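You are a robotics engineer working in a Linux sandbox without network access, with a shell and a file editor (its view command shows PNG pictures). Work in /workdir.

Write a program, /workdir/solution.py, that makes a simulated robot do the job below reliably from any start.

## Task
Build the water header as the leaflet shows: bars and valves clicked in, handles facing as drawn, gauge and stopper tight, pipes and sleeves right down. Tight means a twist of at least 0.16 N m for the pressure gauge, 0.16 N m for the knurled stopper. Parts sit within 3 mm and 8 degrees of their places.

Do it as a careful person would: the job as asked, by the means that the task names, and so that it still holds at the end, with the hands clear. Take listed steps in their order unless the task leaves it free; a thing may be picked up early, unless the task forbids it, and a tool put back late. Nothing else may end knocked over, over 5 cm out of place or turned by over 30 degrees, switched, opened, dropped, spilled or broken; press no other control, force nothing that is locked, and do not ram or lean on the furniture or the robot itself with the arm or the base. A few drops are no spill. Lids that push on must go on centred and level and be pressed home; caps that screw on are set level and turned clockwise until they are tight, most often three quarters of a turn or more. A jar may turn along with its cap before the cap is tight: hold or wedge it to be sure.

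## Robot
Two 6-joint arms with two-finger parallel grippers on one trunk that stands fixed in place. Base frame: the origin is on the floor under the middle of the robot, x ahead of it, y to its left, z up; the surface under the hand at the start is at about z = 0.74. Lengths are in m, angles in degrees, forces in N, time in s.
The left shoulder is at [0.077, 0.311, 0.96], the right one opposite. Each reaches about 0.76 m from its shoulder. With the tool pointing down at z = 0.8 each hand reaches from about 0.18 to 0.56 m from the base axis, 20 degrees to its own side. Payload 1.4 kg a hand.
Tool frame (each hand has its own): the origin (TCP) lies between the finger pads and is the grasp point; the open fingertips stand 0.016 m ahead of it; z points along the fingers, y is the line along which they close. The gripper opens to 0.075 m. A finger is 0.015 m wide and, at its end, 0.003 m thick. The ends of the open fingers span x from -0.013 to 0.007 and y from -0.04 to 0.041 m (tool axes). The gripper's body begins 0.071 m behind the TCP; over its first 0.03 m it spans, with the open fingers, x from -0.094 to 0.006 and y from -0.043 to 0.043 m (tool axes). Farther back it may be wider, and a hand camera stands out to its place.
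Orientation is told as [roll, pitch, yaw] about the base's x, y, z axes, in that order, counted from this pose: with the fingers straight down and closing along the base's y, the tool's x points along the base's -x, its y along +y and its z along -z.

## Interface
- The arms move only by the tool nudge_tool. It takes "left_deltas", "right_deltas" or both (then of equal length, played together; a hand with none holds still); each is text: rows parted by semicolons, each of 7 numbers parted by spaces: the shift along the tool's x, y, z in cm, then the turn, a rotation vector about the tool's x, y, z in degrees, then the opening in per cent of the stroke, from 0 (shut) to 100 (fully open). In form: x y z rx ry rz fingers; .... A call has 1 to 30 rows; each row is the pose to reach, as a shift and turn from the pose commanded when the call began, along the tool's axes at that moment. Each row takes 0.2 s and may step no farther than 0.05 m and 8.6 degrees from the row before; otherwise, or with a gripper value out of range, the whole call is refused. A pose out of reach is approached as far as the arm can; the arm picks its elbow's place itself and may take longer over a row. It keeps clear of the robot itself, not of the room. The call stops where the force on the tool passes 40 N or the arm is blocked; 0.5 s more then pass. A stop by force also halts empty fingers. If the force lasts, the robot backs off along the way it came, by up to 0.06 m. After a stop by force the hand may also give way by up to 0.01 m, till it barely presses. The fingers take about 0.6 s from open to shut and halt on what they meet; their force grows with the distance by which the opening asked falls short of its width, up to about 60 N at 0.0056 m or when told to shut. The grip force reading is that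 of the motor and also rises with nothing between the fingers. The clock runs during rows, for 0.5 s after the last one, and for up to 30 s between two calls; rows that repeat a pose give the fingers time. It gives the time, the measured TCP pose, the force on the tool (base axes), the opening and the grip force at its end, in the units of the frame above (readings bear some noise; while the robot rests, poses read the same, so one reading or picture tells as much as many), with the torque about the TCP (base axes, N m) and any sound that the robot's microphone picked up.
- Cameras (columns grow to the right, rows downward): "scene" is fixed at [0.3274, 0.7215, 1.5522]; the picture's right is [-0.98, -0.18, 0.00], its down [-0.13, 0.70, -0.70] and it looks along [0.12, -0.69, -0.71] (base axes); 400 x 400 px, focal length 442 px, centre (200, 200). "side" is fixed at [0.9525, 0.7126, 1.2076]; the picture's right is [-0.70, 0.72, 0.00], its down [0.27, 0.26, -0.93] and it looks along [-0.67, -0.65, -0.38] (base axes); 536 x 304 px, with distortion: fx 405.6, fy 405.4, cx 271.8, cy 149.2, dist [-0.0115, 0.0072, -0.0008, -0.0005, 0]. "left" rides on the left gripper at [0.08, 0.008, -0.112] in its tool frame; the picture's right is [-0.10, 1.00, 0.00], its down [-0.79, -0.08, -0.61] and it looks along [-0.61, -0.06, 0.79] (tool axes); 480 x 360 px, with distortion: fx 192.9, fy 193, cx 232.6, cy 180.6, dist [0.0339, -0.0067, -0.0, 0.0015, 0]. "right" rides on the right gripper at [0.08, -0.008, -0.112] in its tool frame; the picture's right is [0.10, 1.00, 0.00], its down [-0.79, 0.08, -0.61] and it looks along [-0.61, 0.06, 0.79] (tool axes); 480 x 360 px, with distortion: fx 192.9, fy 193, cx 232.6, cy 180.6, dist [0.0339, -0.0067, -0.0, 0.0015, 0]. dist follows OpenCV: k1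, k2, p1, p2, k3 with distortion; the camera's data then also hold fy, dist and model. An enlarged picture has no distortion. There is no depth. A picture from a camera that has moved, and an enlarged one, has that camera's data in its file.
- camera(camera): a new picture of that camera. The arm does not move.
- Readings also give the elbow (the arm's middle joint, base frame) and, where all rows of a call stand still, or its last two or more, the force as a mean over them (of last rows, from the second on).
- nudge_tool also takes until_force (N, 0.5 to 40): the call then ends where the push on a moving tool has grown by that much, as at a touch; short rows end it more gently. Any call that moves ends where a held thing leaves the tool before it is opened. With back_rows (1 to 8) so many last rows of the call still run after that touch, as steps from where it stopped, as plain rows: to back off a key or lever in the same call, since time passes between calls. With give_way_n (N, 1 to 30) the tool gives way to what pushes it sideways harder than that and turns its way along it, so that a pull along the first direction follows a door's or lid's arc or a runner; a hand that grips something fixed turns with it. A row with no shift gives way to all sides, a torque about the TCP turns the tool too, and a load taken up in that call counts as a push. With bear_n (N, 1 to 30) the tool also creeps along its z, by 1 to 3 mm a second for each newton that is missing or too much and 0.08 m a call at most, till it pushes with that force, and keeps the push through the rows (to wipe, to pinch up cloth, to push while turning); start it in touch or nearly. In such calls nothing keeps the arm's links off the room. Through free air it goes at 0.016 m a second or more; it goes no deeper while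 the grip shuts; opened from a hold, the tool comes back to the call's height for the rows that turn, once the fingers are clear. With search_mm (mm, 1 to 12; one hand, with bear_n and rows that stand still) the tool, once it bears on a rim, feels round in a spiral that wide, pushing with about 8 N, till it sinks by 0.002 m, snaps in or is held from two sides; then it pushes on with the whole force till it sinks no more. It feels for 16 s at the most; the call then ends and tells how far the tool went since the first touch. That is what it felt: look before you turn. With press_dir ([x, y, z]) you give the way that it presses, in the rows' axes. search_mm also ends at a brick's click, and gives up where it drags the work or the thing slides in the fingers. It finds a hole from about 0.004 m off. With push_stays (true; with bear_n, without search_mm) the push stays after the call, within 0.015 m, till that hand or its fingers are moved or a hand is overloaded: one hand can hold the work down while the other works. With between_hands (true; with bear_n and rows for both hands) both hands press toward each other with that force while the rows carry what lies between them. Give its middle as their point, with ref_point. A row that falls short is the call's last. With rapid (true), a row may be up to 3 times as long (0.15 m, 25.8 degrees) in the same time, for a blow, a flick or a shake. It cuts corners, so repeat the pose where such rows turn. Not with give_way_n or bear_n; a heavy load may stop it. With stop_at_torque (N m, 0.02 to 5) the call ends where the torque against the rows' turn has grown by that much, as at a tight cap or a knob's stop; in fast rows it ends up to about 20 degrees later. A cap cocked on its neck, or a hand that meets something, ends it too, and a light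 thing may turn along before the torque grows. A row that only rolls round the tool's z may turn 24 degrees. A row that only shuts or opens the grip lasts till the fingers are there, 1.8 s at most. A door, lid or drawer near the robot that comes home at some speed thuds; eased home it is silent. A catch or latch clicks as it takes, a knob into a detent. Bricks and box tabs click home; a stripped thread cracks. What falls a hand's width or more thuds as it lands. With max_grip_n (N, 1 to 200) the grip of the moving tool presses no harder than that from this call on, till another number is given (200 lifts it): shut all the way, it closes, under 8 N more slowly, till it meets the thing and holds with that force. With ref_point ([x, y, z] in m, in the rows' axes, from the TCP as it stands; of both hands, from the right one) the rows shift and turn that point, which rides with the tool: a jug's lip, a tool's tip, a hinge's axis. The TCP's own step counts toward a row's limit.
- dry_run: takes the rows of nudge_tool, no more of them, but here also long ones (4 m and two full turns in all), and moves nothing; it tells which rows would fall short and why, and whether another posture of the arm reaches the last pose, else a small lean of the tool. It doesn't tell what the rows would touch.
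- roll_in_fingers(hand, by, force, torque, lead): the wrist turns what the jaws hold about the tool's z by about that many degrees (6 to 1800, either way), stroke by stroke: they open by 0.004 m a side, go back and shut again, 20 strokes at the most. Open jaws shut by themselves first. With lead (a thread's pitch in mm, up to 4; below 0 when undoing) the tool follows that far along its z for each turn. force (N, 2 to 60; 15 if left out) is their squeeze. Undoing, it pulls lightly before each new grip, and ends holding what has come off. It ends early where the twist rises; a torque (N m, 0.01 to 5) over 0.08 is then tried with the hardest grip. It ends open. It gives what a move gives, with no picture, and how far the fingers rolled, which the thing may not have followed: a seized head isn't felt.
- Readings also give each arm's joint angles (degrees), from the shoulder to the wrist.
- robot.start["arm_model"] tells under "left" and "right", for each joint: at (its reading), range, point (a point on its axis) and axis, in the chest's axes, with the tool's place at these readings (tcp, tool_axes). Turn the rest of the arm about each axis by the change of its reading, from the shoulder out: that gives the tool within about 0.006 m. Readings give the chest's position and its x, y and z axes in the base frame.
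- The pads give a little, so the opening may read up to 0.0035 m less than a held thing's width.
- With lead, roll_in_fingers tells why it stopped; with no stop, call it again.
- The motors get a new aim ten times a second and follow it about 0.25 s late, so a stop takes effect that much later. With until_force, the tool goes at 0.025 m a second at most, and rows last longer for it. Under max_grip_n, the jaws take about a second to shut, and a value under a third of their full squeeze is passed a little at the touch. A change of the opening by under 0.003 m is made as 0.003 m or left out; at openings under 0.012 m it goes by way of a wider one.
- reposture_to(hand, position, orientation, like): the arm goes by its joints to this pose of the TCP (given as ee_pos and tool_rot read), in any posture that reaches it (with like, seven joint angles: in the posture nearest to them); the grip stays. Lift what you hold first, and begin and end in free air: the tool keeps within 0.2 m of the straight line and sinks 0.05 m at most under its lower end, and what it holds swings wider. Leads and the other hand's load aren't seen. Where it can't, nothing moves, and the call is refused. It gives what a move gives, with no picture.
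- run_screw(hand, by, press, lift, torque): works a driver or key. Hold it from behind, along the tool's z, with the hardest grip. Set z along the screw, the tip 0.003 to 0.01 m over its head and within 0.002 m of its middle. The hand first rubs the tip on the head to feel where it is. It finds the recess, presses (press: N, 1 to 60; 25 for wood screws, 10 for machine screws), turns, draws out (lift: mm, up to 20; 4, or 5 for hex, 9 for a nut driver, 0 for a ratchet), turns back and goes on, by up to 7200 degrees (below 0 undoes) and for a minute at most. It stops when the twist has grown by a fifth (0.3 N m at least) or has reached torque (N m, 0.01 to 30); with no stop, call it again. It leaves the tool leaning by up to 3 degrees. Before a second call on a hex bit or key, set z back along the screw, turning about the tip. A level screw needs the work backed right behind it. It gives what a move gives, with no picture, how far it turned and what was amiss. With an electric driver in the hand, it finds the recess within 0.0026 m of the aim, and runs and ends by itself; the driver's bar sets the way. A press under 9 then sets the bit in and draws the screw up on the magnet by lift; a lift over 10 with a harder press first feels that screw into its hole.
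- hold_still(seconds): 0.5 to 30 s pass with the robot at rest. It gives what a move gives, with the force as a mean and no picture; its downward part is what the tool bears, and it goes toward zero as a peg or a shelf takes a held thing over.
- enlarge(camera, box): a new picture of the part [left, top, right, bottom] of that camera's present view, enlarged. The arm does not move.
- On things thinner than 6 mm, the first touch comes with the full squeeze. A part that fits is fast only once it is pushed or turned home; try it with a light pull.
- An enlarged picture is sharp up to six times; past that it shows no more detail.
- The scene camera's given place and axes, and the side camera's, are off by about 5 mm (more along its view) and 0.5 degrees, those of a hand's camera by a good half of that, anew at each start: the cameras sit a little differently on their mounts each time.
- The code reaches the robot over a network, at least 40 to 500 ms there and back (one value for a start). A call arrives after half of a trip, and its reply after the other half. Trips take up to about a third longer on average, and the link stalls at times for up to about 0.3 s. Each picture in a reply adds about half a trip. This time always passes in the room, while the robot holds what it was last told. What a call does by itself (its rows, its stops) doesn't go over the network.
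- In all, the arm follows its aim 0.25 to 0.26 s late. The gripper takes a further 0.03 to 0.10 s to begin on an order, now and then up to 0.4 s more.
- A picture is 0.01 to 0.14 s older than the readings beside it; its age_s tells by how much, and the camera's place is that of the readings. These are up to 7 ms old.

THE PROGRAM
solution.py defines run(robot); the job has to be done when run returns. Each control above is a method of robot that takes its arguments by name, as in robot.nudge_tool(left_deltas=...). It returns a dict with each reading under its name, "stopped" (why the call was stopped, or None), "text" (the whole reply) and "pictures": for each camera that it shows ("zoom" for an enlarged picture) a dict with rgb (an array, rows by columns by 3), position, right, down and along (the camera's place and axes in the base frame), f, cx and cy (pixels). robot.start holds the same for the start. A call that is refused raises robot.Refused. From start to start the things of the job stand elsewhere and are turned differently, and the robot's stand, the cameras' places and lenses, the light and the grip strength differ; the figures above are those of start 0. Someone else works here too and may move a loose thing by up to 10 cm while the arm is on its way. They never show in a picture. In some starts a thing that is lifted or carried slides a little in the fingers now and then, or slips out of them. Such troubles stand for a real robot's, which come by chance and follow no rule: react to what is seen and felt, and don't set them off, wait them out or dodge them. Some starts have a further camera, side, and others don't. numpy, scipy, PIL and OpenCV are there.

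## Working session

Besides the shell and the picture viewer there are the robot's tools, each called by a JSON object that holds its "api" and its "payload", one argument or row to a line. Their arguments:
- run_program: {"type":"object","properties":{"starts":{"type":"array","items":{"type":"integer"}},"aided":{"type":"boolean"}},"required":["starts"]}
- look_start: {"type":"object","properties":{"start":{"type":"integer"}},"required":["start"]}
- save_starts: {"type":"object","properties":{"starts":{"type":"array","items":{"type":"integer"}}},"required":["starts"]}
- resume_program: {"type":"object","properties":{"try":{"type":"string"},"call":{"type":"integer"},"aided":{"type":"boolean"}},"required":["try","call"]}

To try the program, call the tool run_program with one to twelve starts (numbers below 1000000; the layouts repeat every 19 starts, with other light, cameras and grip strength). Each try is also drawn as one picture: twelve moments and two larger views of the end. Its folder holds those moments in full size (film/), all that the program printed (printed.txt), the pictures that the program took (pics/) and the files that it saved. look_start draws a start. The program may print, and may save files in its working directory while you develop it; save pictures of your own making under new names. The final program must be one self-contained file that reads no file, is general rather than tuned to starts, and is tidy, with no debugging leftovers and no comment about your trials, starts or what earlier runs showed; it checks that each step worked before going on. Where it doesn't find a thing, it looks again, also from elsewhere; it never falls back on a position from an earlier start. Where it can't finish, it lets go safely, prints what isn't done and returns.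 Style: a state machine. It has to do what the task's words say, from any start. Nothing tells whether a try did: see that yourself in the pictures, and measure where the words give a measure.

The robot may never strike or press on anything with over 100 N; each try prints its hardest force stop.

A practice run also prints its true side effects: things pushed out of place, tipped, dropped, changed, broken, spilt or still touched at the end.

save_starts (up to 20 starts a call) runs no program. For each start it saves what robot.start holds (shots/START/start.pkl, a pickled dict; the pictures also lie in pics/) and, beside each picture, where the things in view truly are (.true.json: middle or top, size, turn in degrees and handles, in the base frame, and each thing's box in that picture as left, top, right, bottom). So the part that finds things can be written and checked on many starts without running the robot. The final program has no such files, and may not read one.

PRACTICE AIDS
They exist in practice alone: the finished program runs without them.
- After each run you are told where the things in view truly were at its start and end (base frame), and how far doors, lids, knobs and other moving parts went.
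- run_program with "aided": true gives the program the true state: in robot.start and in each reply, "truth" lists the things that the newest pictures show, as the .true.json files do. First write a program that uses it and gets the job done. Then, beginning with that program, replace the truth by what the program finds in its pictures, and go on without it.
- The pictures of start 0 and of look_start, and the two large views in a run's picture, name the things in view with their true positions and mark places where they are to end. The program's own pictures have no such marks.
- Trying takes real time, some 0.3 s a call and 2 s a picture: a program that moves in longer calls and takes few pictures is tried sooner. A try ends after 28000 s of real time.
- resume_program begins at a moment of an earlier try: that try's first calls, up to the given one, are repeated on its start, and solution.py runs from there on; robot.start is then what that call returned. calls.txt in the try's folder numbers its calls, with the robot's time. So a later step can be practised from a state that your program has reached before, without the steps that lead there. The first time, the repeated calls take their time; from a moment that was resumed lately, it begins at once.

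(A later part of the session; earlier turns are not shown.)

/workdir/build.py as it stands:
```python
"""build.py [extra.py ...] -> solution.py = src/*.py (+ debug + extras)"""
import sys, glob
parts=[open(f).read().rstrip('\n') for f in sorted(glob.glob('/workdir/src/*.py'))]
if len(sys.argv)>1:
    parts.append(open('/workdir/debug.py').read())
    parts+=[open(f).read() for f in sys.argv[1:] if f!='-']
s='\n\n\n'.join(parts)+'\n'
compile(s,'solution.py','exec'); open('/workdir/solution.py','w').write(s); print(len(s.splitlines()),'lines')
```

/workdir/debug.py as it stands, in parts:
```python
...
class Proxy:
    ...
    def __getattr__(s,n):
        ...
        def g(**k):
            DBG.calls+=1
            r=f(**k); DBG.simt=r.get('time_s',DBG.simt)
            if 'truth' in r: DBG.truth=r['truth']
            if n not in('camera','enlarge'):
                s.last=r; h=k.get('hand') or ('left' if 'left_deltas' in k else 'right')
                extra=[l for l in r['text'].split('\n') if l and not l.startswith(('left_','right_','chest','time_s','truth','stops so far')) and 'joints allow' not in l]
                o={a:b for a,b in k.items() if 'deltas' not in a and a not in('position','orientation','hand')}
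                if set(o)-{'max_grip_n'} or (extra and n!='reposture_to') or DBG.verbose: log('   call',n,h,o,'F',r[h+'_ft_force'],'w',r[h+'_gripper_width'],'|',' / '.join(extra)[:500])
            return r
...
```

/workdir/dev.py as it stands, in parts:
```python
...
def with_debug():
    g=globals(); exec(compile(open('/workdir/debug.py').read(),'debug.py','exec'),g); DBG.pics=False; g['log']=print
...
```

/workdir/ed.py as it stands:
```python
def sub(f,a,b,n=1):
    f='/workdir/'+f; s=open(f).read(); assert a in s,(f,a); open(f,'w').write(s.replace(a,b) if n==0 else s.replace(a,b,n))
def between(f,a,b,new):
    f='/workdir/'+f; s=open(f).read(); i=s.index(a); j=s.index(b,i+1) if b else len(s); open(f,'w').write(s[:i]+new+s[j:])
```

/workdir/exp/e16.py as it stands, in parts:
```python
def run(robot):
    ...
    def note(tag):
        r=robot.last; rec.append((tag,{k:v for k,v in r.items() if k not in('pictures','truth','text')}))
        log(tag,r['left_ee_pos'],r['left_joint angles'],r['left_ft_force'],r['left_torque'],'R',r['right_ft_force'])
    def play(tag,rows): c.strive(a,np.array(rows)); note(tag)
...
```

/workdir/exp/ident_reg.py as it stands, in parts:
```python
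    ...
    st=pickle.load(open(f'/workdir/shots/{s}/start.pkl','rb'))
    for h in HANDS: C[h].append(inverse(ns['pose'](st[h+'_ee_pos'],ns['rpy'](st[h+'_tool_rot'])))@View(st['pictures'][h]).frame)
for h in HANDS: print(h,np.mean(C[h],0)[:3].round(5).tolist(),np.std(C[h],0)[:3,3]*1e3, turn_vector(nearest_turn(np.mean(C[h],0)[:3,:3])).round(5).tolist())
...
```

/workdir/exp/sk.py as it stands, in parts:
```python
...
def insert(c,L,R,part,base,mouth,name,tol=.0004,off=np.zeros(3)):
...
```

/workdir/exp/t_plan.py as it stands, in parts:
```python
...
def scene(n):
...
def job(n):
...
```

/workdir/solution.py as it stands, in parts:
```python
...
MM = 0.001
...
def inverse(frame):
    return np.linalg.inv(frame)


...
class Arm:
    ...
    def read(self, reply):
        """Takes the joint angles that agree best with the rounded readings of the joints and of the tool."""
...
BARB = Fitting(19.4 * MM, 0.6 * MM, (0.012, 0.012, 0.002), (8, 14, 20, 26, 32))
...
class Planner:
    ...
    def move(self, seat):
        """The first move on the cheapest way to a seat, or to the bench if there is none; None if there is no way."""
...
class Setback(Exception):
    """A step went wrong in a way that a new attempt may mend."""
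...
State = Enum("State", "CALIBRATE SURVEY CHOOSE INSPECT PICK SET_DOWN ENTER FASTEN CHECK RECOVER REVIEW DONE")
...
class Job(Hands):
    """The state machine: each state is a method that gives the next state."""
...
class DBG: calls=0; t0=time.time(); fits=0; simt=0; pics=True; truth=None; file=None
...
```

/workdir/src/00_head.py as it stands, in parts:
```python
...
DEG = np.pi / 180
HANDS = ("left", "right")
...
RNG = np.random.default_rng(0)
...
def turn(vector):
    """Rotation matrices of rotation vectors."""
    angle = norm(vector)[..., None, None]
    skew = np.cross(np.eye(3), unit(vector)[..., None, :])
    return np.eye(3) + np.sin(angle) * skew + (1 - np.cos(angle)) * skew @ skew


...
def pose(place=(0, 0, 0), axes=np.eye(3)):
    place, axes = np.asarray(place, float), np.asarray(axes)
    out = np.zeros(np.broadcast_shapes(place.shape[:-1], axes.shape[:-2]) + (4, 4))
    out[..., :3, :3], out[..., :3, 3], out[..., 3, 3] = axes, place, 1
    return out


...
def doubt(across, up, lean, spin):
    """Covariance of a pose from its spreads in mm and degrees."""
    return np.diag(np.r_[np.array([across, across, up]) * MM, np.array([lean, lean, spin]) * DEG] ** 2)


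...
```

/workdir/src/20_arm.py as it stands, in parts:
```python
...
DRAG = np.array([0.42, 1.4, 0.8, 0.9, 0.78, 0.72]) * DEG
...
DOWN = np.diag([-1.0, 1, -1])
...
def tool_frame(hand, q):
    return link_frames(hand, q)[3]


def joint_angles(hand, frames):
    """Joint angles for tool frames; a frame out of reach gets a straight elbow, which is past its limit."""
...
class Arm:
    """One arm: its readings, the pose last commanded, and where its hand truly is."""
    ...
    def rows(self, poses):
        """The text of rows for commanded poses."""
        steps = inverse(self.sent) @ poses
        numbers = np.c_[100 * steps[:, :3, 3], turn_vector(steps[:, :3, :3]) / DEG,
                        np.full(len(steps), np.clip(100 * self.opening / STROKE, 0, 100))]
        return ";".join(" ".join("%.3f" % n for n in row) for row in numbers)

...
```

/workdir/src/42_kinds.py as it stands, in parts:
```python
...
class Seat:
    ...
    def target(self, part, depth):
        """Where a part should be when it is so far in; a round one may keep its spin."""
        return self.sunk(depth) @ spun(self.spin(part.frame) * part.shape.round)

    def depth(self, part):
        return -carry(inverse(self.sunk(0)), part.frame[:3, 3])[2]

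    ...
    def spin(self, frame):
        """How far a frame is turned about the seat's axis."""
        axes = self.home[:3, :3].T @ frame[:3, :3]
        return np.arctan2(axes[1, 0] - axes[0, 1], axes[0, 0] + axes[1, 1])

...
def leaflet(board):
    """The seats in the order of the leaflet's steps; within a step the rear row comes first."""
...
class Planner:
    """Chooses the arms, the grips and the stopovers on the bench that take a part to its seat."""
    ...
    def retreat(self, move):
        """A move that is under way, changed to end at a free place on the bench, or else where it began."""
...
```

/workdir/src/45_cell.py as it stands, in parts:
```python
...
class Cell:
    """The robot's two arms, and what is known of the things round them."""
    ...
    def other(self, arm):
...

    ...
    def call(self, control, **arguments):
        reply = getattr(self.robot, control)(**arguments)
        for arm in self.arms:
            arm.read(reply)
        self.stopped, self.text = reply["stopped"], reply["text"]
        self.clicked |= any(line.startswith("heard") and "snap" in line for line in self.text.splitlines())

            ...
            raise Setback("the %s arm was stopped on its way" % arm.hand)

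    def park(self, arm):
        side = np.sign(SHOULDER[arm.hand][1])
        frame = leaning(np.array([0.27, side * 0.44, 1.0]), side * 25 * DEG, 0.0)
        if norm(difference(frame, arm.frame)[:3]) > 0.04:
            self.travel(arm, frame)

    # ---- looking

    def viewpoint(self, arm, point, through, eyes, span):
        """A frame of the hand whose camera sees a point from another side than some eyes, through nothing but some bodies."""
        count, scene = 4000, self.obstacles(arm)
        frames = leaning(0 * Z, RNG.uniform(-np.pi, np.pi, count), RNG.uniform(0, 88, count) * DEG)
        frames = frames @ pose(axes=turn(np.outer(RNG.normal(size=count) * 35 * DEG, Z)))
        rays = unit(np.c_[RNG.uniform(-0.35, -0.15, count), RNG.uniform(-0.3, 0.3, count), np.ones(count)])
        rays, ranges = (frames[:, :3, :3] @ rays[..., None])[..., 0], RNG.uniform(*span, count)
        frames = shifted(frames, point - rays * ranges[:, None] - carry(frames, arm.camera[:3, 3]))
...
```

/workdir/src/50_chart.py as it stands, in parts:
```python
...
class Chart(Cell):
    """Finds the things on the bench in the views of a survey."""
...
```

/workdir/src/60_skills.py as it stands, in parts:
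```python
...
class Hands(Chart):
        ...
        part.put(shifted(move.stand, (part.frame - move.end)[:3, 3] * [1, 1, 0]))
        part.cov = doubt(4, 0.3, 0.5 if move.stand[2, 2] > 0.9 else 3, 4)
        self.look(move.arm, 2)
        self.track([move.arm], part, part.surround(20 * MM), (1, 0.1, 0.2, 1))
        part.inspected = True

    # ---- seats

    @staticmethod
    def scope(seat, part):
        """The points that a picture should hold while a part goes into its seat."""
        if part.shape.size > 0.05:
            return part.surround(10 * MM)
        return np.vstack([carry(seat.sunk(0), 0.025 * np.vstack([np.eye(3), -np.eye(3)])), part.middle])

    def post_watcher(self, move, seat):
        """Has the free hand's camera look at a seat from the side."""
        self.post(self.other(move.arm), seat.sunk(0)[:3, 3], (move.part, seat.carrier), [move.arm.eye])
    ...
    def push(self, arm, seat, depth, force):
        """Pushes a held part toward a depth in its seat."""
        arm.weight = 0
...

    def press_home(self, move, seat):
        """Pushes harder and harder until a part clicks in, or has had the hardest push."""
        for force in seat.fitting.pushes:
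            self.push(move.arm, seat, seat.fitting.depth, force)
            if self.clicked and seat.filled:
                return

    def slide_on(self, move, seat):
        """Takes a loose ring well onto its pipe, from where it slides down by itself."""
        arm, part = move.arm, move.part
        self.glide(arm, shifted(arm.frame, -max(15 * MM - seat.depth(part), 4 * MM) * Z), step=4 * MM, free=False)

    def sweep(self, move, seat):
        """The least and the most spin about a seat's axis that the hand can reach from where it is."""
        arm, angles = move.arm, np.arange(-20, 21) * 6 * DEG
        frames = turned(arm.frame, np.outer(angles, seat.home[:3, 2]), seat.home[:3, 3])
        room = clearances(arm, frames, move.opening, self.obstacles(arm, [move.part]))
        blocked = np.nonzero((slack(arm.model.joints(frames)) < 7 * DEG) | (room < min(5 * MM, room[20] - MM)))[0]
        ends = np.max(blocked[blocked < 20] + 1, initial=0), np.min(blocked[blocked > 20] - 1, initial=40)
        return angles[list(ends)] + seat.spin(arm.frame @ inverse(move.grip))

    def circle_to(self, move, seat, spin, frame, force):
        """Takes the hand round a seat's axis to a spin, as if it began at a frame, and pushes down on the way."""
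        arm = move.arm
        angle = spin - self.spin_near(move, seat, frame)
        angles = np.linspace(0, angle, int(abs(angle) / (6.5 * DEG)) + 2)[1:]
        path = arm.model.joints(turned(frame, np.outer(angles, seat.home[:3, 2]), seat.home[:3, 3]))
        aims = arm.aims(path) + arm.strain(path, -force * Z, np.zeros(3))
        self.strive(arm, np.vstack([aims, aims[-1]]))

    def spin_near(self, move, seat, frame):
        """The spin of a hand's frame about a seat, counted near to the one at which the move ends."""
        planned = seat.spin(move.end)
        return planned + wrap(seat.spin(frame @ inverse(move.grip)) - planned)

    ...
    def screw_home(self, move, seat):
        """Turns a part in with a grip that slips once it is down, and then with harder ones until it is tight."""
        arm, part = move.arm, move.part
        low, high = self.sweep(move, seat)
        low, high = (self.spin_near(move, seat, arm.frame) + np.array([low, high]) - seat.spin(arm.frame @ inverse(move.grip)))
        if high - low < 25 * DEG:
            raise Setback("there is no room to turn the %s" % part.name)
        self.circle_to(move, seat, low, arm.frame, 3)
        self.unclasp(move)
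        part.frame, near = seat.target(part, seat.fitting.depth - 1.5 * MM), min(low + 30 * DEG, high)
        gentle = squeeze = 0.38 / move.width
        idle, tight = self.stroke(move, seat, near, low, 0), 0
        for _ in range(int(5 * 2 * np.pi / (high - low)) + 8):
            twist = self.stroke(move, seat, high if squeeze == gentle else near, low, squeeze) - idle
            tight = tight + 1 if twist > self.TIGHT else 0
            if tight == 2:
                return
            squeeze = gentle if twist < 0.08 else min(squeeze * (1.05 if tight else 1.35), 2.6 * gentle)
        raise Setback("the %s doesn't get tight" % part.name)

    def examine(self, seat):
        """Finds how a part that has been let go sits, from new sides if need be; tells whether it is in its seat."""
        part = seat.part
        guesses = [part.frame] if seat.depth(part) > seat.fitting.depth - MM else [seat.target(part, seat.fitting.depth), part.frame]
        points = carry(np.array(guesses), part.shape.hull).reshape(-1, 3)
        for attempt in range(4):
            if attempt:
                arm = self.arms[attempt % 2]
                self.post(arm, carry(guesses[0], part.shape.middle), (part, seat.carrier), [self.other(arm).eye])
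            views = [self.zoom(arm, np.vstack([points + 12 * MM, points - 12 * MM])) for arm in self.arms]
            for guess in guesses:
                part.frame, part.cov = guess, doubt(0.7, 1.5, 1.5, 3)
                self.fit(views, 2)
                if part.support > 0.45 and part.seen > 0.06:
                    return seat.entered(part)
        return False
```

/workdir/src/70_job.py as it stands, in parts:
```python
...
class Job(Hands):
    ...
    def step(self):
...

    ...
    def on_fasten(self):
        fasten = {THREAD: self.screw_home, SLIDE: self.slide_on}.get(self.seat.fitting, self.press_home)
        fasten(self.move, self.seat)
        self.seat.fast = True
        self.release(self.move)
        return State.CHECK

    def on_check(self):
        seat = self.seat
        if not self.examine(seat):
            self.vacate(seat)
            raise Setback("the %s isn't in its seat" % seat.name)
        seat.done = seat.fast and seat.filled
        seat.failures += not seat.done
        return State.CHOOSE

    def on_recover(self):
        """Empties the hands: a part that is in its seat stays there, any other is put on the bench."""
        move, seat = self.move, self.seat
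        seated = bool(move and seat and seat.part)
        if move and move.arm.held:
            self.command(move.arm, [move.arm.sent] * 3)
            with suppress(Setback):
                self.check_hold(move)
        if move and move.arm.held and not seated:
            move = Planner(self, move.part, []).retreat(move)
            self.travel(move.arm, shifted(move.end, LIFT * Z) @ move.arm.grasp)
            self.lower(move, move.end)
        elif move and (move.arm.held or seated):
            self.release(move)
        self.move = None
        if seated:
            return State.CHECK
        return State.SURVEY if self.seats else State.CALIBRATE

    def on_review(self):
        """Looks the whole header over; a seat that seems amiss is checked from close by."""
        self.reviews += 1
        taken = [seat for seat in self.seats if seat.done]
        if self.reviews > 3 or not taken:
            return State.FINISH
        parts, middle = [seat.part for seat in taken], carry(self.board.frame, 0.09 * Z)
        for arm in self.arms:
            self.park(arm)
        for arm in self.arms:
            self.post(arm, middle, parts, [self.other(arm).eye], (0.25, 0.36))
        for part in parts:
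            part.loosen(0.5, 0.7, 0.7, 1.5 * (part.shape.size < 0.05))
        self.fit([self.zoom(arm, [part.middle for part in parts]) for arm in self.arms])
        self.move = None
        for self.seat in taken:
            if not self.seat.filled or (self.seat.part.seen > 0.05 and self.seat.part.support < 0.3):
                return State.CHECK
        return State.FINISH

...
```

```bash
cd /workdir && python - <<'EOF'
from ed import *
sub('src/60_skills.py','return angles[list(ends)] + seat.spin(arm.frame @ inverse(move.grip))','return angles[list(ends)] + self.hand_spin(move, seat, arm.frame)')
sub('src/60_skills.py','''        low, high = (self.spin_near(move, seat, arm.frame) + np.array([low, high]) - seat.spin(arm.frame @ inverse(move.grip)))
''','')
sub('src/60_skills.py','''    def spin_near(self, move, seat, frame):''','''    @staticmethod
    def hand_spin(move, seat, frame):''')
sub('src/60_skills.py','spin_near','hand_spin',0)
sub('src/60_skills.py','''        """Pushes harder and harder until a part clicks in, or has had the hardest push."""
        for force in seat.fitting.pushes:
            self.push(move.arm, seat, seat.fitting.depth, force)
            if self.clicked and seat.filled:
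                return
''','''        """Pushes harder and harder until a part is home; tells whether it was heard to click."""
        for force in seat.fitting.pushes:
            self.push(move.arm, seat, seat.fitting.depth, force)
            if (self.clicked or seat.fast) and seat.filled:
                break
        return self.clicked or seat.fitting is BARB
''')
sub('src/60_skills.py','''4 * MM) * Z), step=4 * MM, free=False)
''','''4 * MM) * Z), step=4 * MM, free=False)
        return True
''')
sub('src/60_skills.py','''            if tight == 2:
                return
''','''            if tight == 2:
                return True
''')
sub('src/60_skills.py','''        raise Setback("the %s doesn't get tight" % part.name)
''','''        return False
''')
sub('src/70_job.py','''        fasten(self.move, self.seat)
        self.seat.fast = True
''','''        self.seat.fast |= fasten(self.move, self.seat)
''')
sub('src/70_job.py','''        seat = self.seat
        if not self.examine''','''        seat, self.move = self.seat, None
        if not self.examine''')
sub('src/70_job.py','''        self.move = None
        for self.seat in taken:''','''        for self.seat in taken:''')
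open('exp/r2.py','w').write('''DBG.stop=lambda j: j.setbacks>=4 or time.time()-DBG.t0>4200
''')
EOF
python build.py exp/r2.py && python -m pyflakes solution.py 2>/dev/null | head; python - <<'EOF'
import ast,builtins
src=open('/workdir/solution.py').read(); t=ast.parse(src)
defined=set(dir(builtins))
for n in ast.walk(t):
    if isinstance(n,(ast.FunctionDef,ast.ClassDef)): defined.add(n.name)
    elif isinstance(n,ast.Name) and isinstance(n.ctx,ast.Store): defined.add(n.id)
    elif isinstance(n,ast.arg): defined.add(n.arg)
    elif isinstance(n,ast.alias): defined.add((n.asname or n.name).split('.')[0])
    elif isinstance(n,ast.ExceptHandler) and n.name: defined.add(n.name)
print({n.id for n in ast.walk(t) if isinstance(n,ast.Name) and n.id not in defined})
attrs=set()
for n in ast.walk(t):
    if isinstance(n,ast.FunctionDef): attrs.add(n.name)
    elif isinstance(n,ast.Attribute) and isinstance(n.ctx,ast.Store): attrs.add(n.attr)
    elif isinstance(n,ast.Name) and isinstance(n.ctx,ast.Store): attrs.add(n.id)
print({n.attr for n in ast.walk(t) if isinstance(n,ast.Attribute) and isinstance(n.value,ast.Name) and n.value.id in('self','seat','move','arm','part') and n.attr not in attrs})
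EOF
cat exp/t_plan.py | head -40
```

```text
2739 lines
set()
set()
exec(open('/workdir/dev.py').read())
def desc(T):
    z=T[:3,2]; t=np.arccos(np.clip(-z[2],-1,1))/DEG
    return 'a%.0f t%.0f'%(np.arctan2(z[1],z[0])/DEG,t*(1 if T[2,0]<0.01 else -1))
def scene(n):
    start,_=pickle.load(open('/workdir/data/sv/%d.pkl'%n,'rb')); c=Chart(Replay(start)); S=pickle.load(open('/workdir/data/scene%d.pkl'%n,'rb'))
    shapes=[BOARD,RACK,LEAFLET,PIPE_TRAY,PARTS_TRAY]
    for i,(name,F) in enumerate(S[2:]):
        b=Body(name,shapes[i] if i<5 else KINDS[name].shape,F); c.things.append(b)
        if i>=5:
            if b.shape.reversible and F[2,2]<0: b.frame=F=F@KINDS[name].twins[24]
            if F[2,2]>.96 and b.shape.round: b.frame=turned(F,turn_vector(turn_onto(F[:3,2],Z)),b.middle)
            if 'bar' not in name and (F[2,2]<.5 or b.shape.reversible) and b.middle[2]<.762+(F[2,2]>.96): b.frame=Ground(c.things[:7]).rested(b.shape,b.frame[None])[0]
    c.board=c.things[2]; return c
def job(n):
    c=scene(n); seats=leaflet(c.board); used=[]; out=[]; t0=time.time()
    for seat in seats:
        if seat.carrier is None: continue
        parts=[b for b in c.things if b.name==seat.name and b not in used]; best=None
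        for p in sorted(parts,key=lambda b:(b.frame[2,2]<.9,b.middle[0]+abs(b.middle[1]))):
            best=Planner(c,p,[]).move(seat)
            if best: break
        if not best: out.append('%s NONE(%d)'%(seat.name,len(parts))); 
        else:
            s='%s %.0f:'%(seat.name[:1]+seat.name.split()[-1][:2],best.cost)
            for k in range(5):
                m=best; s+=' %s%.0f[%s>%s%s]'%(m.arm.hand[0],m.width*1e3,desc(m.start@m.grip),desc(m.end@m.grip),'_' if m.end[2,2]<.5 else '~' if m.end[2,2]<.98 else '')
                if m.stand is None: break
                p.frame=m.stand; best=Planner(c,p,[]).move(seat)
                if not best: s+=' LOST'; break
            if VERB or k>(seat.stage==1) or m.cost>9: out.append(s)
        if parts: p.frame=seat.home; seat.part=p; used.append(p)
    print(n,'%.0fs'%(time.time()-t0),' | '.join(out),flush=True)
VERB=len(sys.argv)==2
if __name__=='__main__':
    for n in map(int,sys.argv[1:]): job(n)
```

```bash
cd /workdir && cat dev.py | head -60; cat T
```

```text
"""dev helpers: exec(open('/workdir/dev.py').read())"""
import glob, json, pickle, os, time, sys
for _f in sorted(glob.glob('/workdir/src/*.py')): exec(compile(open(_f).read(),_f,'exec'))
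np.set_printoptions(precision=2,suppress=True,linewidth=170)
def load_pic(f):
    c=json.load(open(f[:-4]+'.json')); c['rgb']=cv2.imread(f)[...,::-1]; return c
def draw(view,bodies,k=1,outline=None,text=''):
    im=cv2.resize(np.clip(view.rgb[...,::-1],0,255).astype('u1'),None,fx=k,fy=k,interpolation=cv2.INTER_CUBIC)
    o=outline or Outline(view,Scene(bodies),np.ones(len(bodies),bool))
    sh=getattr(o,'share',np.ones(len(o.points)))
    for p,s in zip((o.pixels+.5)*k-.5,sh):
        cv2.circle(im,(int(p[0]*16),int(p[1]*16)),10,(0,255,0) if s>.4 else (255,0,255),-1,cv2.LINE_AA,4)
    cv2.putText(im,text,(3,12),0,.42,(255,255,0))
    return im
def sheet(ims,cols,out='/workdir/tmp/m.png'):
    h=max(i.shape[0] for i in ims); w=max(i.shape[1] for i in ims); M=np.zeros((-(-len(ims)//cols)*h,cols*w,3),'u1')
    for k,i in enumerate(ims): r,c=divmod(k,cols); M[r*h:r*h+i.shape[0],c*w:c*w+i.shape[1]]=i
    cv2.imwrite(out,M)
def load_sv(n):
    start,rec=pickle.load(open('/workdir/data/sv/%d.pkl'%n,'rb'))
    for r in rec: r[2]['rgb']=cv2.imdecode(r[2]['rgb'],1)
    return start,rec
class Replay:
    def __init__(s,start): s.start=start; s.pic=None
    def camera(s,camera): return {'pictures':{camera:s.pic}}
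def replay(n,cls=None):
    start,rec=load_sv(n); c=(cls or Cell)(Replay(start)); V={'fingers':[],'survey':[],'leaflet':[],'leafzoom':[]}; q0=[a.q for a in c.arms]
    for a in c.arms: a.take(a.model.joints(leaning(np.array([.27,SHOULDER[a.hand][1]*1.47,1.0]),SHOULDER[a.hand][1]*1.4,0))); a.parked=a.q
    for tag,h,p,w,_ in rec:
        a=c.arms[h=='right']; c.robot.pic=p; a.width=w; V[tag].append(c.snap(a)); a.take(a.parked)
        if tag=='fingers' and len(V[tag])%2==0: c.calibrate_camera(a,V[tag][-2:])
    return c,V
def yawed(x,y,z,a): return pose([x,y,z],turn(Z*a*DEG))
def shape_of(n):
    col=RED if('red' in n or 'hot' in n) else BLUE
    return PIPES[col] if 'pipe' in n else SLEEVE if 'sleeve' in n else BARS[col] if 'bar' in n else VALVES[col]
TRUTH=pickle.load(open('/workdir/data/truth.pkl','rb'))
def crops(views,things,body,k=4,n=6,size=160):
    out=[]
    for v in sorted(views,key=lambda v:-v.still().sight(body))[:n]:
        v=v.still(); p,d=v.project(body.middle); r=1.25*body.shape.size*v.f/d+3; s=size/(2*r)
        M=np.array([[s,0,size/2-s*p[0]],[0,s,size/2-s*p[1]]]); im=cv2.warpAffine(np.clip(v.rgb[...,::-1],0,255).astype('u1'),M,(size,size),flags=cv2.INTER_CUBIC)
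        B=things+([] if body in things else [body]); o=Outline(v,Scene(B),np.array([b is body for b in B])); o.measure(np.zeros(len(o.points))); sh=o.match(np.zeros(len(o.points)),1.3*o.step+.15*MM*o.scale)[1]
        for q,x in zip(o.pixels@M[:,:2].T+M[:,2],sh): cv2.circle(im,(int(q[0]*16),int(q[1]*16)),12,(0,255,0) if x>.4 else (255,0,255),-1,cv2.LINE_AA,4)
        out.append(np.ascontiguousarray(im[::-1,::-1]))
    while len(out)<n: out.append(np.zeros((size,size,3),'u1'))
    cv2.putText(out[0],'%s %.2f'%(body.name,body.support),(2,10),0,.38,(255,255,255))
    return out
def with_debug():
    g=globals(); exec(compile(open('/workdir/debug.py').read(),'debug.py','exec'),g); DBG.pics=False; g['log']=print
def pics_of(run): return sorted(glob.glob('/workdir/runs/%s/pics/*.png'%run),key=lambda f:int(os.path.basename(f).split('_')[0]))
def view_of(c,f):
    p=load_pic(f); p['rgb']=np.ascontiguousarray(p['rgb'])
    a=min(c.arms,key=lambda a:norm(SHOULDER[a.hand]-p['position'])) if 'hand' not in p else c.arms[p['hand']=='right']
    c.robot=Replay({}); c.robot.pic=p; return c.snap(a)
def tune(make,params,cases,steps=(.8,.4,.2)):
    """cases: list of (views, others, frame, cov); coordinate search on the support"""
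    params=dict(params)
    def score(p):
        sh=make(**p); tot=[]
#!/bin/bash
# T script args... : runs the script on two cores, splitting the args
export OMP_NUM_THREADS=1 OPENBLAS_NUM_THREADS=1 OPENCV_FOR_THREADS_NUM=1
s=$1; shift; A=(); B=(); i=0
for x in ${@:-$(seq 0 18)}; do if ((i%2)); then B+=($x); else A+=($x); fi; i=$((i+1)); done
(python $s ${A[@]} 2>&1 > /workdir/tmp/o1.txt) & (python $s ${B[@]} 2>&1 > /workdir/tmp/o2.txt); wait
cat /workdir/tmp/o1.txt /workdir/tmp/o2.txt | sort -s -n -k1,1
```

```bash
cd /workdir && cat > exp/t_mock.py <<'EOF'
"""offline smoke test of the state machine: ideal arms, no vision"""
src=open('/workdir/exp/t_plan.py').read(); exec(src[:src.index('def job(n)')]); with_debug(); os.chdir('/workdir/tmp')
checkpoint=lambda *a:None
class Mock:
    class Refused(Exception): pass
    def __init__(s,start):
        s.q={h:Arm(h,start).q for h in HANDS}; s.cmd={h:tool_frame(h,s.q[h]) for h in HANDS}; s.w={h:.075 for h in HANDS}; s.t=0; s.start=s.reply(); s.strokes=0
    def reply(s,text=''):
        r={'stopped':None,'text':text,'time_s':s.t}
        for h in HANDS:
            q=s.q[h]; T=tool_frame(h,q); side=-1 if h=='left' else 1
            r[h+'_joint angles']=np.insert(q/DEG*[side,1,1,1,side,side]+[0,0,0,0,90,0],2,0); r[h+'_ee_pos']=T[:3,3]
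            r[h+'_tool_rot']=Rotation.from_matrix(T[:3,:3]@DOWN).as_euler('xyz',degrees=True); r[h+'_gripper_width']=s.w[h]; r[h+'_ft_force']=[0,0,0]
            r[h+'_torque']=[0,0,.1+.3*(getattr(s,'strokes',0)%8>5 and J.state is State.FASTEN)]
        return r
    def nudge_tool(s,left_deltas=None,right_deltas=None,**k):
        h='left' if left_deltas else 'right'; rows=np.array([r.split() for r in (left_deltas or right_deltas).split(';')],float); T0=s.cmd[h]; s.t+=.2*len(rows)+.7
        assert np.isfinite(rows).all() and len(rows)<=30
        for r in rows:
            s.cmd[h]=T0@pose(r[:3]/100,turn(r[3:6]*DEG)); a=joint_angles(h,s.cmd[h]); s.q[h]=np.clip(s.q[h],a-DRAG,a+DRAG)
        if rows[-1,6]==0 and s.w[h]>J.move.width and J.state is State.FASTEN: s.strokes+=1
        s.w[h]=rows[-1,6]*.00075 or J.move.width-.0015
        return s.reply('heard: snap' if J.state is State.FASTEN else '')
    def reposture_to(s,hand,**k): s.cmd[hand]=tool_frame(hand,s.q[hand]); return s.reply()
def ffit(s,views,*a,**k):
    for b in s.things: b.support,b.seen=(.8,.2) if RNG.random()>FAIL else (.1,.2)
    if s.state is State.ENTER and s.seat.depth(s.move.part)>-.004 and s.seat.depth(s.move.part)<.004: s.move.part.frame=s.seat.target(s.move.part,.005)
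    if s.state is State.CHECK: s.seat.part.frame=s.seat.target(s.seat.part,s.seat.fitting.depth)
Cell.fit=ffit; Cell.snap=lambda s,a,b=None:None; Cell.zoom=lambda s,a,p:np.vstack(p).mean()
def ffind(s,views,region):
    for b in ALL:
        if b not in s.things: s.things.append(b)
Chart.find_parts=ffind
def fsurvey(s):
    for a in s.arms: s.park(a)
    return State.CHOOSE
Job.on_survey=fsurvey
FAIL=float(os.environ.get('FAIL',0)); out=[]; log=lambda *a:out.append(' '.join(map(str,a)))
for n in map(int,sys.argv[1:]):
    c=scene(n); m=Mock(c.robot.start); J=Job(m); J.things=c.things; J.board=c.board; J.seats=leaflet(c.board); J.state=State.CHOOSE; ALL=list(J.things); t0=time.time(); out.clear()
    for b in J.things[7:]: b.cov=doubt(1,1,1,1); b.quality=.5
    try:
        while J.state is not State.DONE: J.step()
    except Exception: print(traceback.format_exc(),'\n'.join(out[-5:]))
    open('mock%d.txt'%n,'w').write('\n'.join(out))
    print(n,'done',sum(s.done for s in J.seats),'setbacks',J.setbacks,'sim %.0f real %.0f'%(m.t,time.time()-t0),flush=True)
EOF
time ./T exp/t_mock.py 2 17
```

```text
setback: the gauge doesn't go into its seat
setback: no free way for the left arm
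setback: no free way for the left arm
the header is built
the header is built
2 done 19 setbacks 3 sim 1672 real 43
17 done 19 setbacks 0 sim 1672 real 38
real	0m43.748s
user	1m20.289s
sys	0m1.747s
```

```bash
cd /workdir && grep -n -B6 -A3 "SETBACK" tmp/mock2.txt | cut -c1-170 | tail -42; grep -c . tmp/mock17.txt; grep "stroke" tmp/mock17.txt | head -5;  grep "PICK" tmp/mock17.txt | cut -c1-150 | head -24
```

```text
135-  swing 2.7 F [0 0 0]
136-  watch sup 0.80/0.80 xy -2.6 -1.1 depth 7.9 rot -0.7 1.6 0.0 
137-  watch sup 0.80/0.80 xy 0.1 0.2 depth -11.3 rot 0.1 -0.0 0.0 land -3.47 -1.52
138-  watch sup 0.80/0.80 xy 3.8 1.9 depth -12.3 rot 0.4 -0.8 -0.0 land -0.03 0.12
139-  swing 2.7 F [0 0 0]
140-  watch sup 0.80/0.80 xy -2.7 -1.1 depth 7.9 rot -0.7 1.6 0.0 
141:*** SETBACK the gauge doesn't go into its seat
142-RECOVER
143-SURVEY
144:*** SETBACK no free way for the left arm
145-RECOVER
146-SURVEY
147:*** SETBACK no free way for the left arm
148-RECOVER
149-SURVEY
150-CHOOSE
570
  stroke 30 deg grip 0 twist 0.10
  stroke 60 deg grip 14 twist 0.10
  stroke 60 deg grip 14 twist 0.10
  stroke 60 deg grip 14 twist 0.10
  stroke 60 deg grip 14 twist 0.10
PICK hot bar(460 431 776 t0) left cost 1.7 w23 at [454.7 429.5 800.7] az -8 tilt 30 -> at [594.6  96.  827.4] az -15 tilt 30 seat
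PICK cold bar(389 289 769 t91) left cost 8.3 w23 at [412.3 310.7 778.1] az 164 tilt 11 -> at [356.5  13.  783.5] az -30 tilt 60 bench
PICK cold bar(340 -7 761 t0) left cost 1.9 w23 at [352.4  15.8 787.4] az 45 tilt 20 -> at [509.1  70.6 809.6] az -105 tilt 20 seat
PICK stopper(540 -283 761 t0) right cost 3.4 w27 at [ 532.4 -283.2  776.1] az -0 tilt 45 -> at [596.6  22.4 844. ] az 60 tilt 45 seat
PICK gauge(542 -184 768 t0) right cost 0.5 w47 at [ 538.  -185.   781.5] az 14 tilt 25 -> at [506.7   0.4 828.4] az 60 tilt 25 seat
PICK gauge(509 4 815 t0) left cost 0.4 w47 at [504.8   5.  828.7] az -12 tilt 20 -> at [504.8   5.3 828.7] az -15 tilt 20 seat
PICK red valve(460 -282 780 t0) right cost 3.4 w24 at [ 457.9 -286.3  792.2] az 30 tilt 60 -> at [592.8 140.1 856.5] az 30 tilt 60 seat
PICK red valve(514 -432 757 t89) right cost 15.9 w11 at [ 490.  -450.   762.3] az 9 tilt 39 -> at [386.4 232.3 803.1] az 45 tilt 60 bench
PICK red valve(387 237 774 t0) left cost 1.0 w24 at [387.9 236.8 781.6] az 0 tilt 35 -> at [596.   94.5 852.1] az 0 tilt 35 seat
PICK blue valve(463 -132 779 t1) left cost 0.8 w24 at [ 464.3 -130.9  787.2] az -17 tilt 34 -> at [504.1 170.3 832.1] az -15 tilt 35 seat
PICK blue valve(462 -182 779 t0) right cost 1.6 w24 at [ 463.  -183.5  787. ] az 14 tilt 40 -> at [504.3 118.  831.7] az 15 tilt 40 seat
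PICK blue valve(461 -232 780 t0) right cost 1.0 w24 at [ 462.1 -233.2  787.8] az 15 tilt 35 -> at [504.5  68.  832.1] az 15 tilt 35 seat
PICK red pipe(548 341 796 t0) left cost 0.8 w16 at [545.  340.  793.4] az 15 tilt 35 -> at [597.1 145.3 896.2] az -15 tilt 35 seat
PICK red pipe(542 391 796 t0) left cost 1.3 w16 at [539.  389.9 792.9] az 15 tilt 45 -> at [597.6  94.5 895.7] az 0 tilt 45 seat
PICK blue pipe(535 440 796 t0) left cost 0.5 w16 at [531.6 439.2 794.3] az 15 tilt 20 -> at [504.7 170.1 877.1] az -15 tilt 20 seat
PICK blue pipe(528 490 796 t0) left cost 1.2 w16 at [524.1 489.2 819.4] az 15 tilt 20 -> at [504.6 120.2 902.2] az -15 tilt 20 seat
PICK blue pipe(521 539 796 t0) left cost 1.3 w16 at [517.2 536.8 819.4] az 30 tilt 20 -> at [504.7  70.2 902.2] az -15 tilt 20 seat
PICK sleeve(394 -131 764 t0) left cost 2.4 w19 at [ 389.1 -125.8  775.1] az -45 tilt 35 -> at [593.5 146.1 949.8] az -13 tilt 35 seat
PICK sleeve(393 -181 764 t0) left cost 2.5 w19 at [ 388.9 -174.3  774.4] az -60 tilt 40 -> at [593.1  96.4 949.2] az -15 tilt 40 seat
PICK sleeve(391 -281 764 t0) left cost 2.8 w19 at [ 386.2 -273.3  773. ] az -60 tilt 50 -> at [500.  171.4 927.8] az -15 tilt 50 seat
PICK sleeve(392 -231 764 t0) left cost 2.4 w19 at [ 388.2 -224.9  775.1] az -60 tilt 35 -> at [501.8 121.  929.8] az -15 tilt 35 seat
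PICK sleeve(390 -331 764 t0) right cost 2.6 w19 at [ 382.1 -330.7  774.4] az -0 tilt 40 -> at [503.4  63.8 929.2] az 45 tilt 40 seat
```

```bash
cd /workdir && python - <<'EOF'
from ed import *
sub('src/45_cell.py','''    # ---- looking
''','''    def park_both(self):
        """Parks both arms; if the first is hemmed in, the second makes way."""
        with suppress(Setback):
            self.park(self.arms[0])
        for arm in reversed(self.arms):
            self.park(arm)

    # ---- looking
''')
sub('src/70_job.py','''        for arm in self.arms:
            self.park(arm)
''','''        self.park_both()
''',0)
sub('src/70_job.py','''            move = Planner(self, move.part, []).retreat(move)
''','''            with suppress(Setback):
                self.park(self.other(move.arm))
            move = Planner(self, move.part, []).retreat(move)
''')
EOF
python build.py exp/r2.py
```

```text
2746 lines
```

{"api": "run_program", "payload": {
  "starts": [40,41,46,93],
  "aided": true
}}

```text
start 40: the program ran to its end; ended at 1208 s after 1039 calls; force stops 0; side effects: none; picture: runs/040_start40/film.png
truly, at the start (base frame, m): blue pipe stub middle [0.605, 0.375, 0.796], turned -108.0 degrees; copper sleeve middle [0.439, -0.449, 0.764], turned -89.0 degrees; blue pipe stub middle [0.589, 0.327, 0.796], turned -108.0 degrees; copper sleeve middle [0.438, -0.399, 0.764], turned -89.0 degrees; blue pipe stub middle [0.574, 0.28, 0.796], turned -108.0 degrees; copper sleeve middle [0.437, -0.349, 0.764], turned -89.0 degrees; red pipe stub middle [0.558, 0.232, 0.796], turned -108.0 degrees; copper sleeve middle [0.435, -0.299, 0.764], turned -89.0 degrees; red pipe stub middle [0.543, 0.184, 0.796], turned -108.0 degrees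; copper sleeve middle [0.434, -0.249, 0.764], turned -89.0 degrees; cold water bar middle [0.33, 0.308, 0.763], turned -58.0 degrees; blue handled valve middle [0.542, -0.174, 0.774], turned -162.0 degrees; blue handled valve middle [0.504, -0.297, 0.778], turned -89.0 degrees; blue handled valve middle [0.506, -0.347, 0.778], turned -89.0 degrees; hot water bar middle [0.503, 0.304, 0.777], turned -108.0 degrees; red handled valve middle [0.507, -0.397, 0.778], turned -89.0 degrees
truly, at the end (base frame, m): blue pipe stub middle [0.605, 0.375, 0.796], turned -108.0 degrees; copper sleeve middle [0.439, -0.449, 0.764], turned -89.0 degrees; blue pipe stub middle [0.589, 0.327, 0.796], turned -108.0 degrees; copper sleeve middle [0.438, -0.399, 0.764], turned -89.0 degrees; blue pipe stub middle [0.574, 0.28, 0.796], turned -108.0 degrees; copper sleeve middle [0.437, -0.349, 0.764], turned -89.0 degrees; red pipe stub middle [0.558, 0.232, 0.796], turned -108.0 degrees; copper sleeve middle [0.435, -0.299, 0.764], turned -89.0 degrees; red pipe stub middle [0.543, 0.184, 0.796], turned -108.0 degrees; copper sleeve middle [0.434, -0.249, 0.764], turned -89.0 degrees; cold water bar middle [0.46, -0.002, 0.783], turned -90.0 degrees; blue handled valve middle [0.542, -0.174, 0.774], turned -162.0 degrees; blue handled valve middle [0.504, -0.297, 0.778], turned -89.0 degrees; blue handled valve middle [0.505, -0.347, 0.778], turned -89.0 degrees; hot water bar middle [0.552, -0.002, 0.803], turned -90.0 degrees; red handled valve middle [0.507, -0.397, 0.778], turned -89.0 degrees
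setback: the stopper doesn't go into its seat
setback: the stopper doesn't go into its seat
setback: the stopper doesn't go into its seat
setback: the fingers didn't close on the stopper as they should

start 41: the program ran to its end; ended at 1926 s after 1066 calls; force stops 2, the hardest at 40 N; side effects: none; picture: runs/040_start41/film.png
truly, at the start (base frame, m): blue pipe stub middle [0.546, 0.499, 0.796], turned -79.0 degrees; copper sleeve middle [0.368, -0.386, 0.764], turned -99.0 degrees; blue pipe stub middle [0.556, 0.45, 0.796], turned -79.0 degrees; copper sleeve middle [0.375, -0.336, 0.764], turned -99.0 degrees; blue pipe stub middle [0.565, 0.401, 0.796], turned -79.0 degrees; copper sleeve middle [0.383, -0.287, 0.764], turned -99.0 degrees; red pipe stub middle [0.574, 0.352, 0.796], turned -79.0 degrees; copper sleeve middle [0.4, -0.209, 0.764], turned -91.0 degrees; red pipe stub middle [0.584, 0.303, 0.796], turned -79.0 degrees; copper sleeve middle [0.495, -0.042, 0.76], turned 164.0 degrees; cold water bar middle [0.369, 0.259, 0.76], turned -65.0 degrees; blue handled valve middle [0.467, -0.199, 0.778], turned -99.0 degrees; blue handled valve middle [0.459, -0.248, 0.778], turned -99.0 degrees; blue handled valve middle [0.451, -0.297, 0.778], turned -99.0 degrees; hot water bar middle [0.491, 0.388, 0.777], turned -79.0 degrees; red handled valve middle [0.443, -0.347, 0.778], turned -99.0 degrees
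truly, at the end (base frame, m): blue pipe stub middle [0.546, 0.499, 0.796], turned -79.0 degrees; blue pipe stub middle [0.556, 0.45, 0.796], turned -79.0 degrees; copper sleeve middle [0.375, -0.336, 0.764], turned -99.0 degrees; blue pipe stub middle [0.565, 0.401, 0.796], turned -79.0 degrees; copper sleeve middle [0.383, -0.287, 0.764], turned -99.0 degrees; red pipe stub middle [0.574, 0.352, 0.796], turned -79.0 degrees; copper sleeve middle [0.4, -0.208, 0.764], turned -91.0 degrees; red pipe stub middle [0.584, 0.303, 0.796], turned -79.0 degrees; copper sleeve middle [0.305, -0.075, 0.748], turned -150.0 degrees; cold water bar middle [0.46, 0.048, 0.784], turned -90.0 degrees; blue handled valve middle [0.467, -0.198, 0.778], turned -99.0 degrees; blue handled valve middle [0.459, -0.248, 0.778], turned -99.0 degrees; blue handled valve middle [0.451, -0.297, 0.778], turned -99.0 degrees; hot water bar middle [0.552, 0.048, 0.803], turned -90.0 degrees; red handled valve middle [0.545, 0.095, 0.844], turned -91.0 degrees; red handled valve middle [0.436, -0.396, 0.778], turned -99.0 degrees
setback: the stopper doesn't show where it should
setback: the stopper isn't in its seat
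setback: the right arm was stopped on its way
setback: the red valve isn't in its seat

start 46: the program ran to its end; ended at 1263 s after 866 calls; force stops 0; side effects: mf gauge is still touched; picture: runs/040_start46/film.png
truly, at the start (base frame, m): blue pipe stub middle [0.49, 0.508, 0.796], turned -78.0 degrees; copper sleeve middle [0.475, -0.32, 0.764], turned -90.0 degrees; blue pipe stub middle [0.5, 0.459, 0.796], turned -78.0 degrees; copper sleeve middle [0.475, -0.27, 0.764], turned -90.0 degrees; blue pipe stub middle [0.511, 0.41, 0.796], turned -78.0 degrees; copper sleeve middle [0.475, -0.22, 0.764], turned -90.0 degrees; red pipe stub middle [0.521, 0.361, 0.796], turned -78.0 degrees; copper sleeve middle [0.475, -0.17, 0.764], turned -90.0 degrees; red pipe stub middle [0.532, 0.313, 0.796], turned -78.0 degrees; copper sleeve middle [0.475, -0.12, 0.764], turned -90.0 degrees; cold water bar middle [0.299, 0.265, 0.76], turned 153.0 degrees; blue handled valve middle [0.586, -0.062, 0.768], turned -159.0 degrees; blue handled valve middle [0.544, -0.17, 0.778], turned -90.0 degrees; blue handled valve middle [0.544, -0.22, 0.778], turned -90.0 degrees; hot water bar middle [0.437, 0.396, 0.777], turned -78.0 degrees; red handled valve middle [0.544, -0.27, 0.778], turned -90.0 degrees
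truly, at the end (base frame, m): blue pipe stub middle [0.49, 0.508, 0.796], turned -78.0 degrees; copper sleeve middle [0.475, -0.32, 0.764], turned -90.0 degrees; blue pipe stub middle [0.5, 0.459, 0.796], turned -78.0 degrees; copper sleeve middle [0.475, -0.27, 0.764], turned -90.0 degrees; blue pipe stub middle [0.511, 0.41, 0.796], turned -78.0 degrees; copper sleeve middle [0.475, -0.22, 0.764], turned -90.0 degrees; red pipe stub middle [0.521, 0.361, 0.796], turned -78.0 degrees; copper sleeve middle [0.475, -0.17, 0.764], turned -90.0 degrees; red pipe stub middle [0.532, 0.313, 0.796], turned -78.0 degrees; copper sleeve middle [0.475, -0.12, 0.764], turned -90.0 degrees; cold water bar middle [0.51, 0.098, 0.783], turned -90.0 degrees; blue handled valve middle [0.586, -0.062, 0.768], turned -159.0 degrees; blue handled valve middle [0.544, -0.17, 0.778], turned -90.0 degrees; blue handled valve middle [0.544, -0.22, 0.778], turned -90.0 degrees; hot water bar middle [0.602, 0.098, 0.803], turned -90.0 degrees; red handled valve middle [0.544, -0.27, 0.778], turned -90.0 degrees
setback: the hot bar doesn't go into its seat
setback: the stopper is no longer between the fingers
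setback: the stopper is no longer between the fingers
setback: the gauge doesn't go into its seat

start 93: the program ran to its end; ended at 783 s after 765 calls; force stops 0; side effects: mf hot is still touched; mf hot does not stay where it was left; picture: runs/040_start93/film.png
truly, at the start (base frame, m): blue pipe stub middle [0.524, 0.539, 0.796], turned -82.0 degrees; copper sleeve middle [0.389, -0.329, 0.764], turned -91.0 degrees; blue pipe stub middle [0.53, 0.49, 0.796], turned -82.0 degrees; copper sleeve middle [0.391, -0.279, 0.764], turned -91.0 degrees; blue pipe stub middle [0.537, 0.44, 0.796], turned -82.0 degrees; copper sleeve middle [0.392, -0.229, 0.764], turned -91.0 degrees; red pipe stub middle [0.543, 0.391, 0.796], turned -82.0 degrees; copper sleeve middle [0.393, -0.179, 0.764], turned -91.0 degrees; red pipe stub middle [0.55, 0.341, 0.796], turned -82.0 degrees; copper sleeve middle [0.394, -0.129, 0.764], turned -91.0 degrees; cold water bar middle [0.389, 0.289, 0.77], turned 75.0 degrees; blue handled valve middle [0.463, -0.131, 0.778], turned -91.0 degrees; blue handled valve middle [0.462, -0.181, 0.778], turned -91.0 degrees; blue handled valve middle [0.461, -0.231, 0.778], turned -91.0 degrees; hot water bar middle [0.462, 0.431, 0.777], turned -82.0 degrees; red handled valve middle [0.459, -0.281, 0.778], turned -91.0 degrees
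truly, at the end (base frame, m): blue pipe stub middle [0.524, 0.539, 0.796], turned -82.0 degrees; copper sleeve middle [0.389, -0.329, 0.764], turned -91.0 degrees; blue pipe stub middle [0.53, 0.49, 0.796], turned -82.0 degrees; copper sleeve middle [0.391, -0.279, 0.764], turned -91.0 degrees; blue pipe stub middle [0.537, 0.44, 0.796], turned -82.0 degrees; copper sleeve middle [0.392, -0.229, 0.764], turned -91.0 degrees; red pipe stub middle [0.543, 0.391, 0.796], turned -82.0 degrees; copper sleeve middle [0.393, -0.179, 0.764], turned -91.0 degrees; red pipe stub middle [0.55, 0.341, 0.796], turned -82.0 degrees; copper sleeve middle [0.394, -0.129, 0.764], turned -91.0 degrees; cold water bar middle [0.389, 0.289, 0.77], turned 75.0 degrees; blue handled valve middle [0.463, -0.131, 0.778], turned -91.0 degrees; blue handled valve middle [0.462, -0.181, 0.778], turned -91.0 degrees; blue handled valve middle [0.461, -0.231, 0.778], turned -91.0 degrees; hot water bar middle [0.596, 0.094, 0.903], turned -90.0 degrees; red handled valve middle [0.459, -0.281, 0.778], turned -91.0 degrees
setback: the hot bar doesn't go into its seat
setback: the hot bar doesn't show where it should
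setback: the hot bar doesn't go into its seat
setback: the hot bar doesn't go into its seat
```

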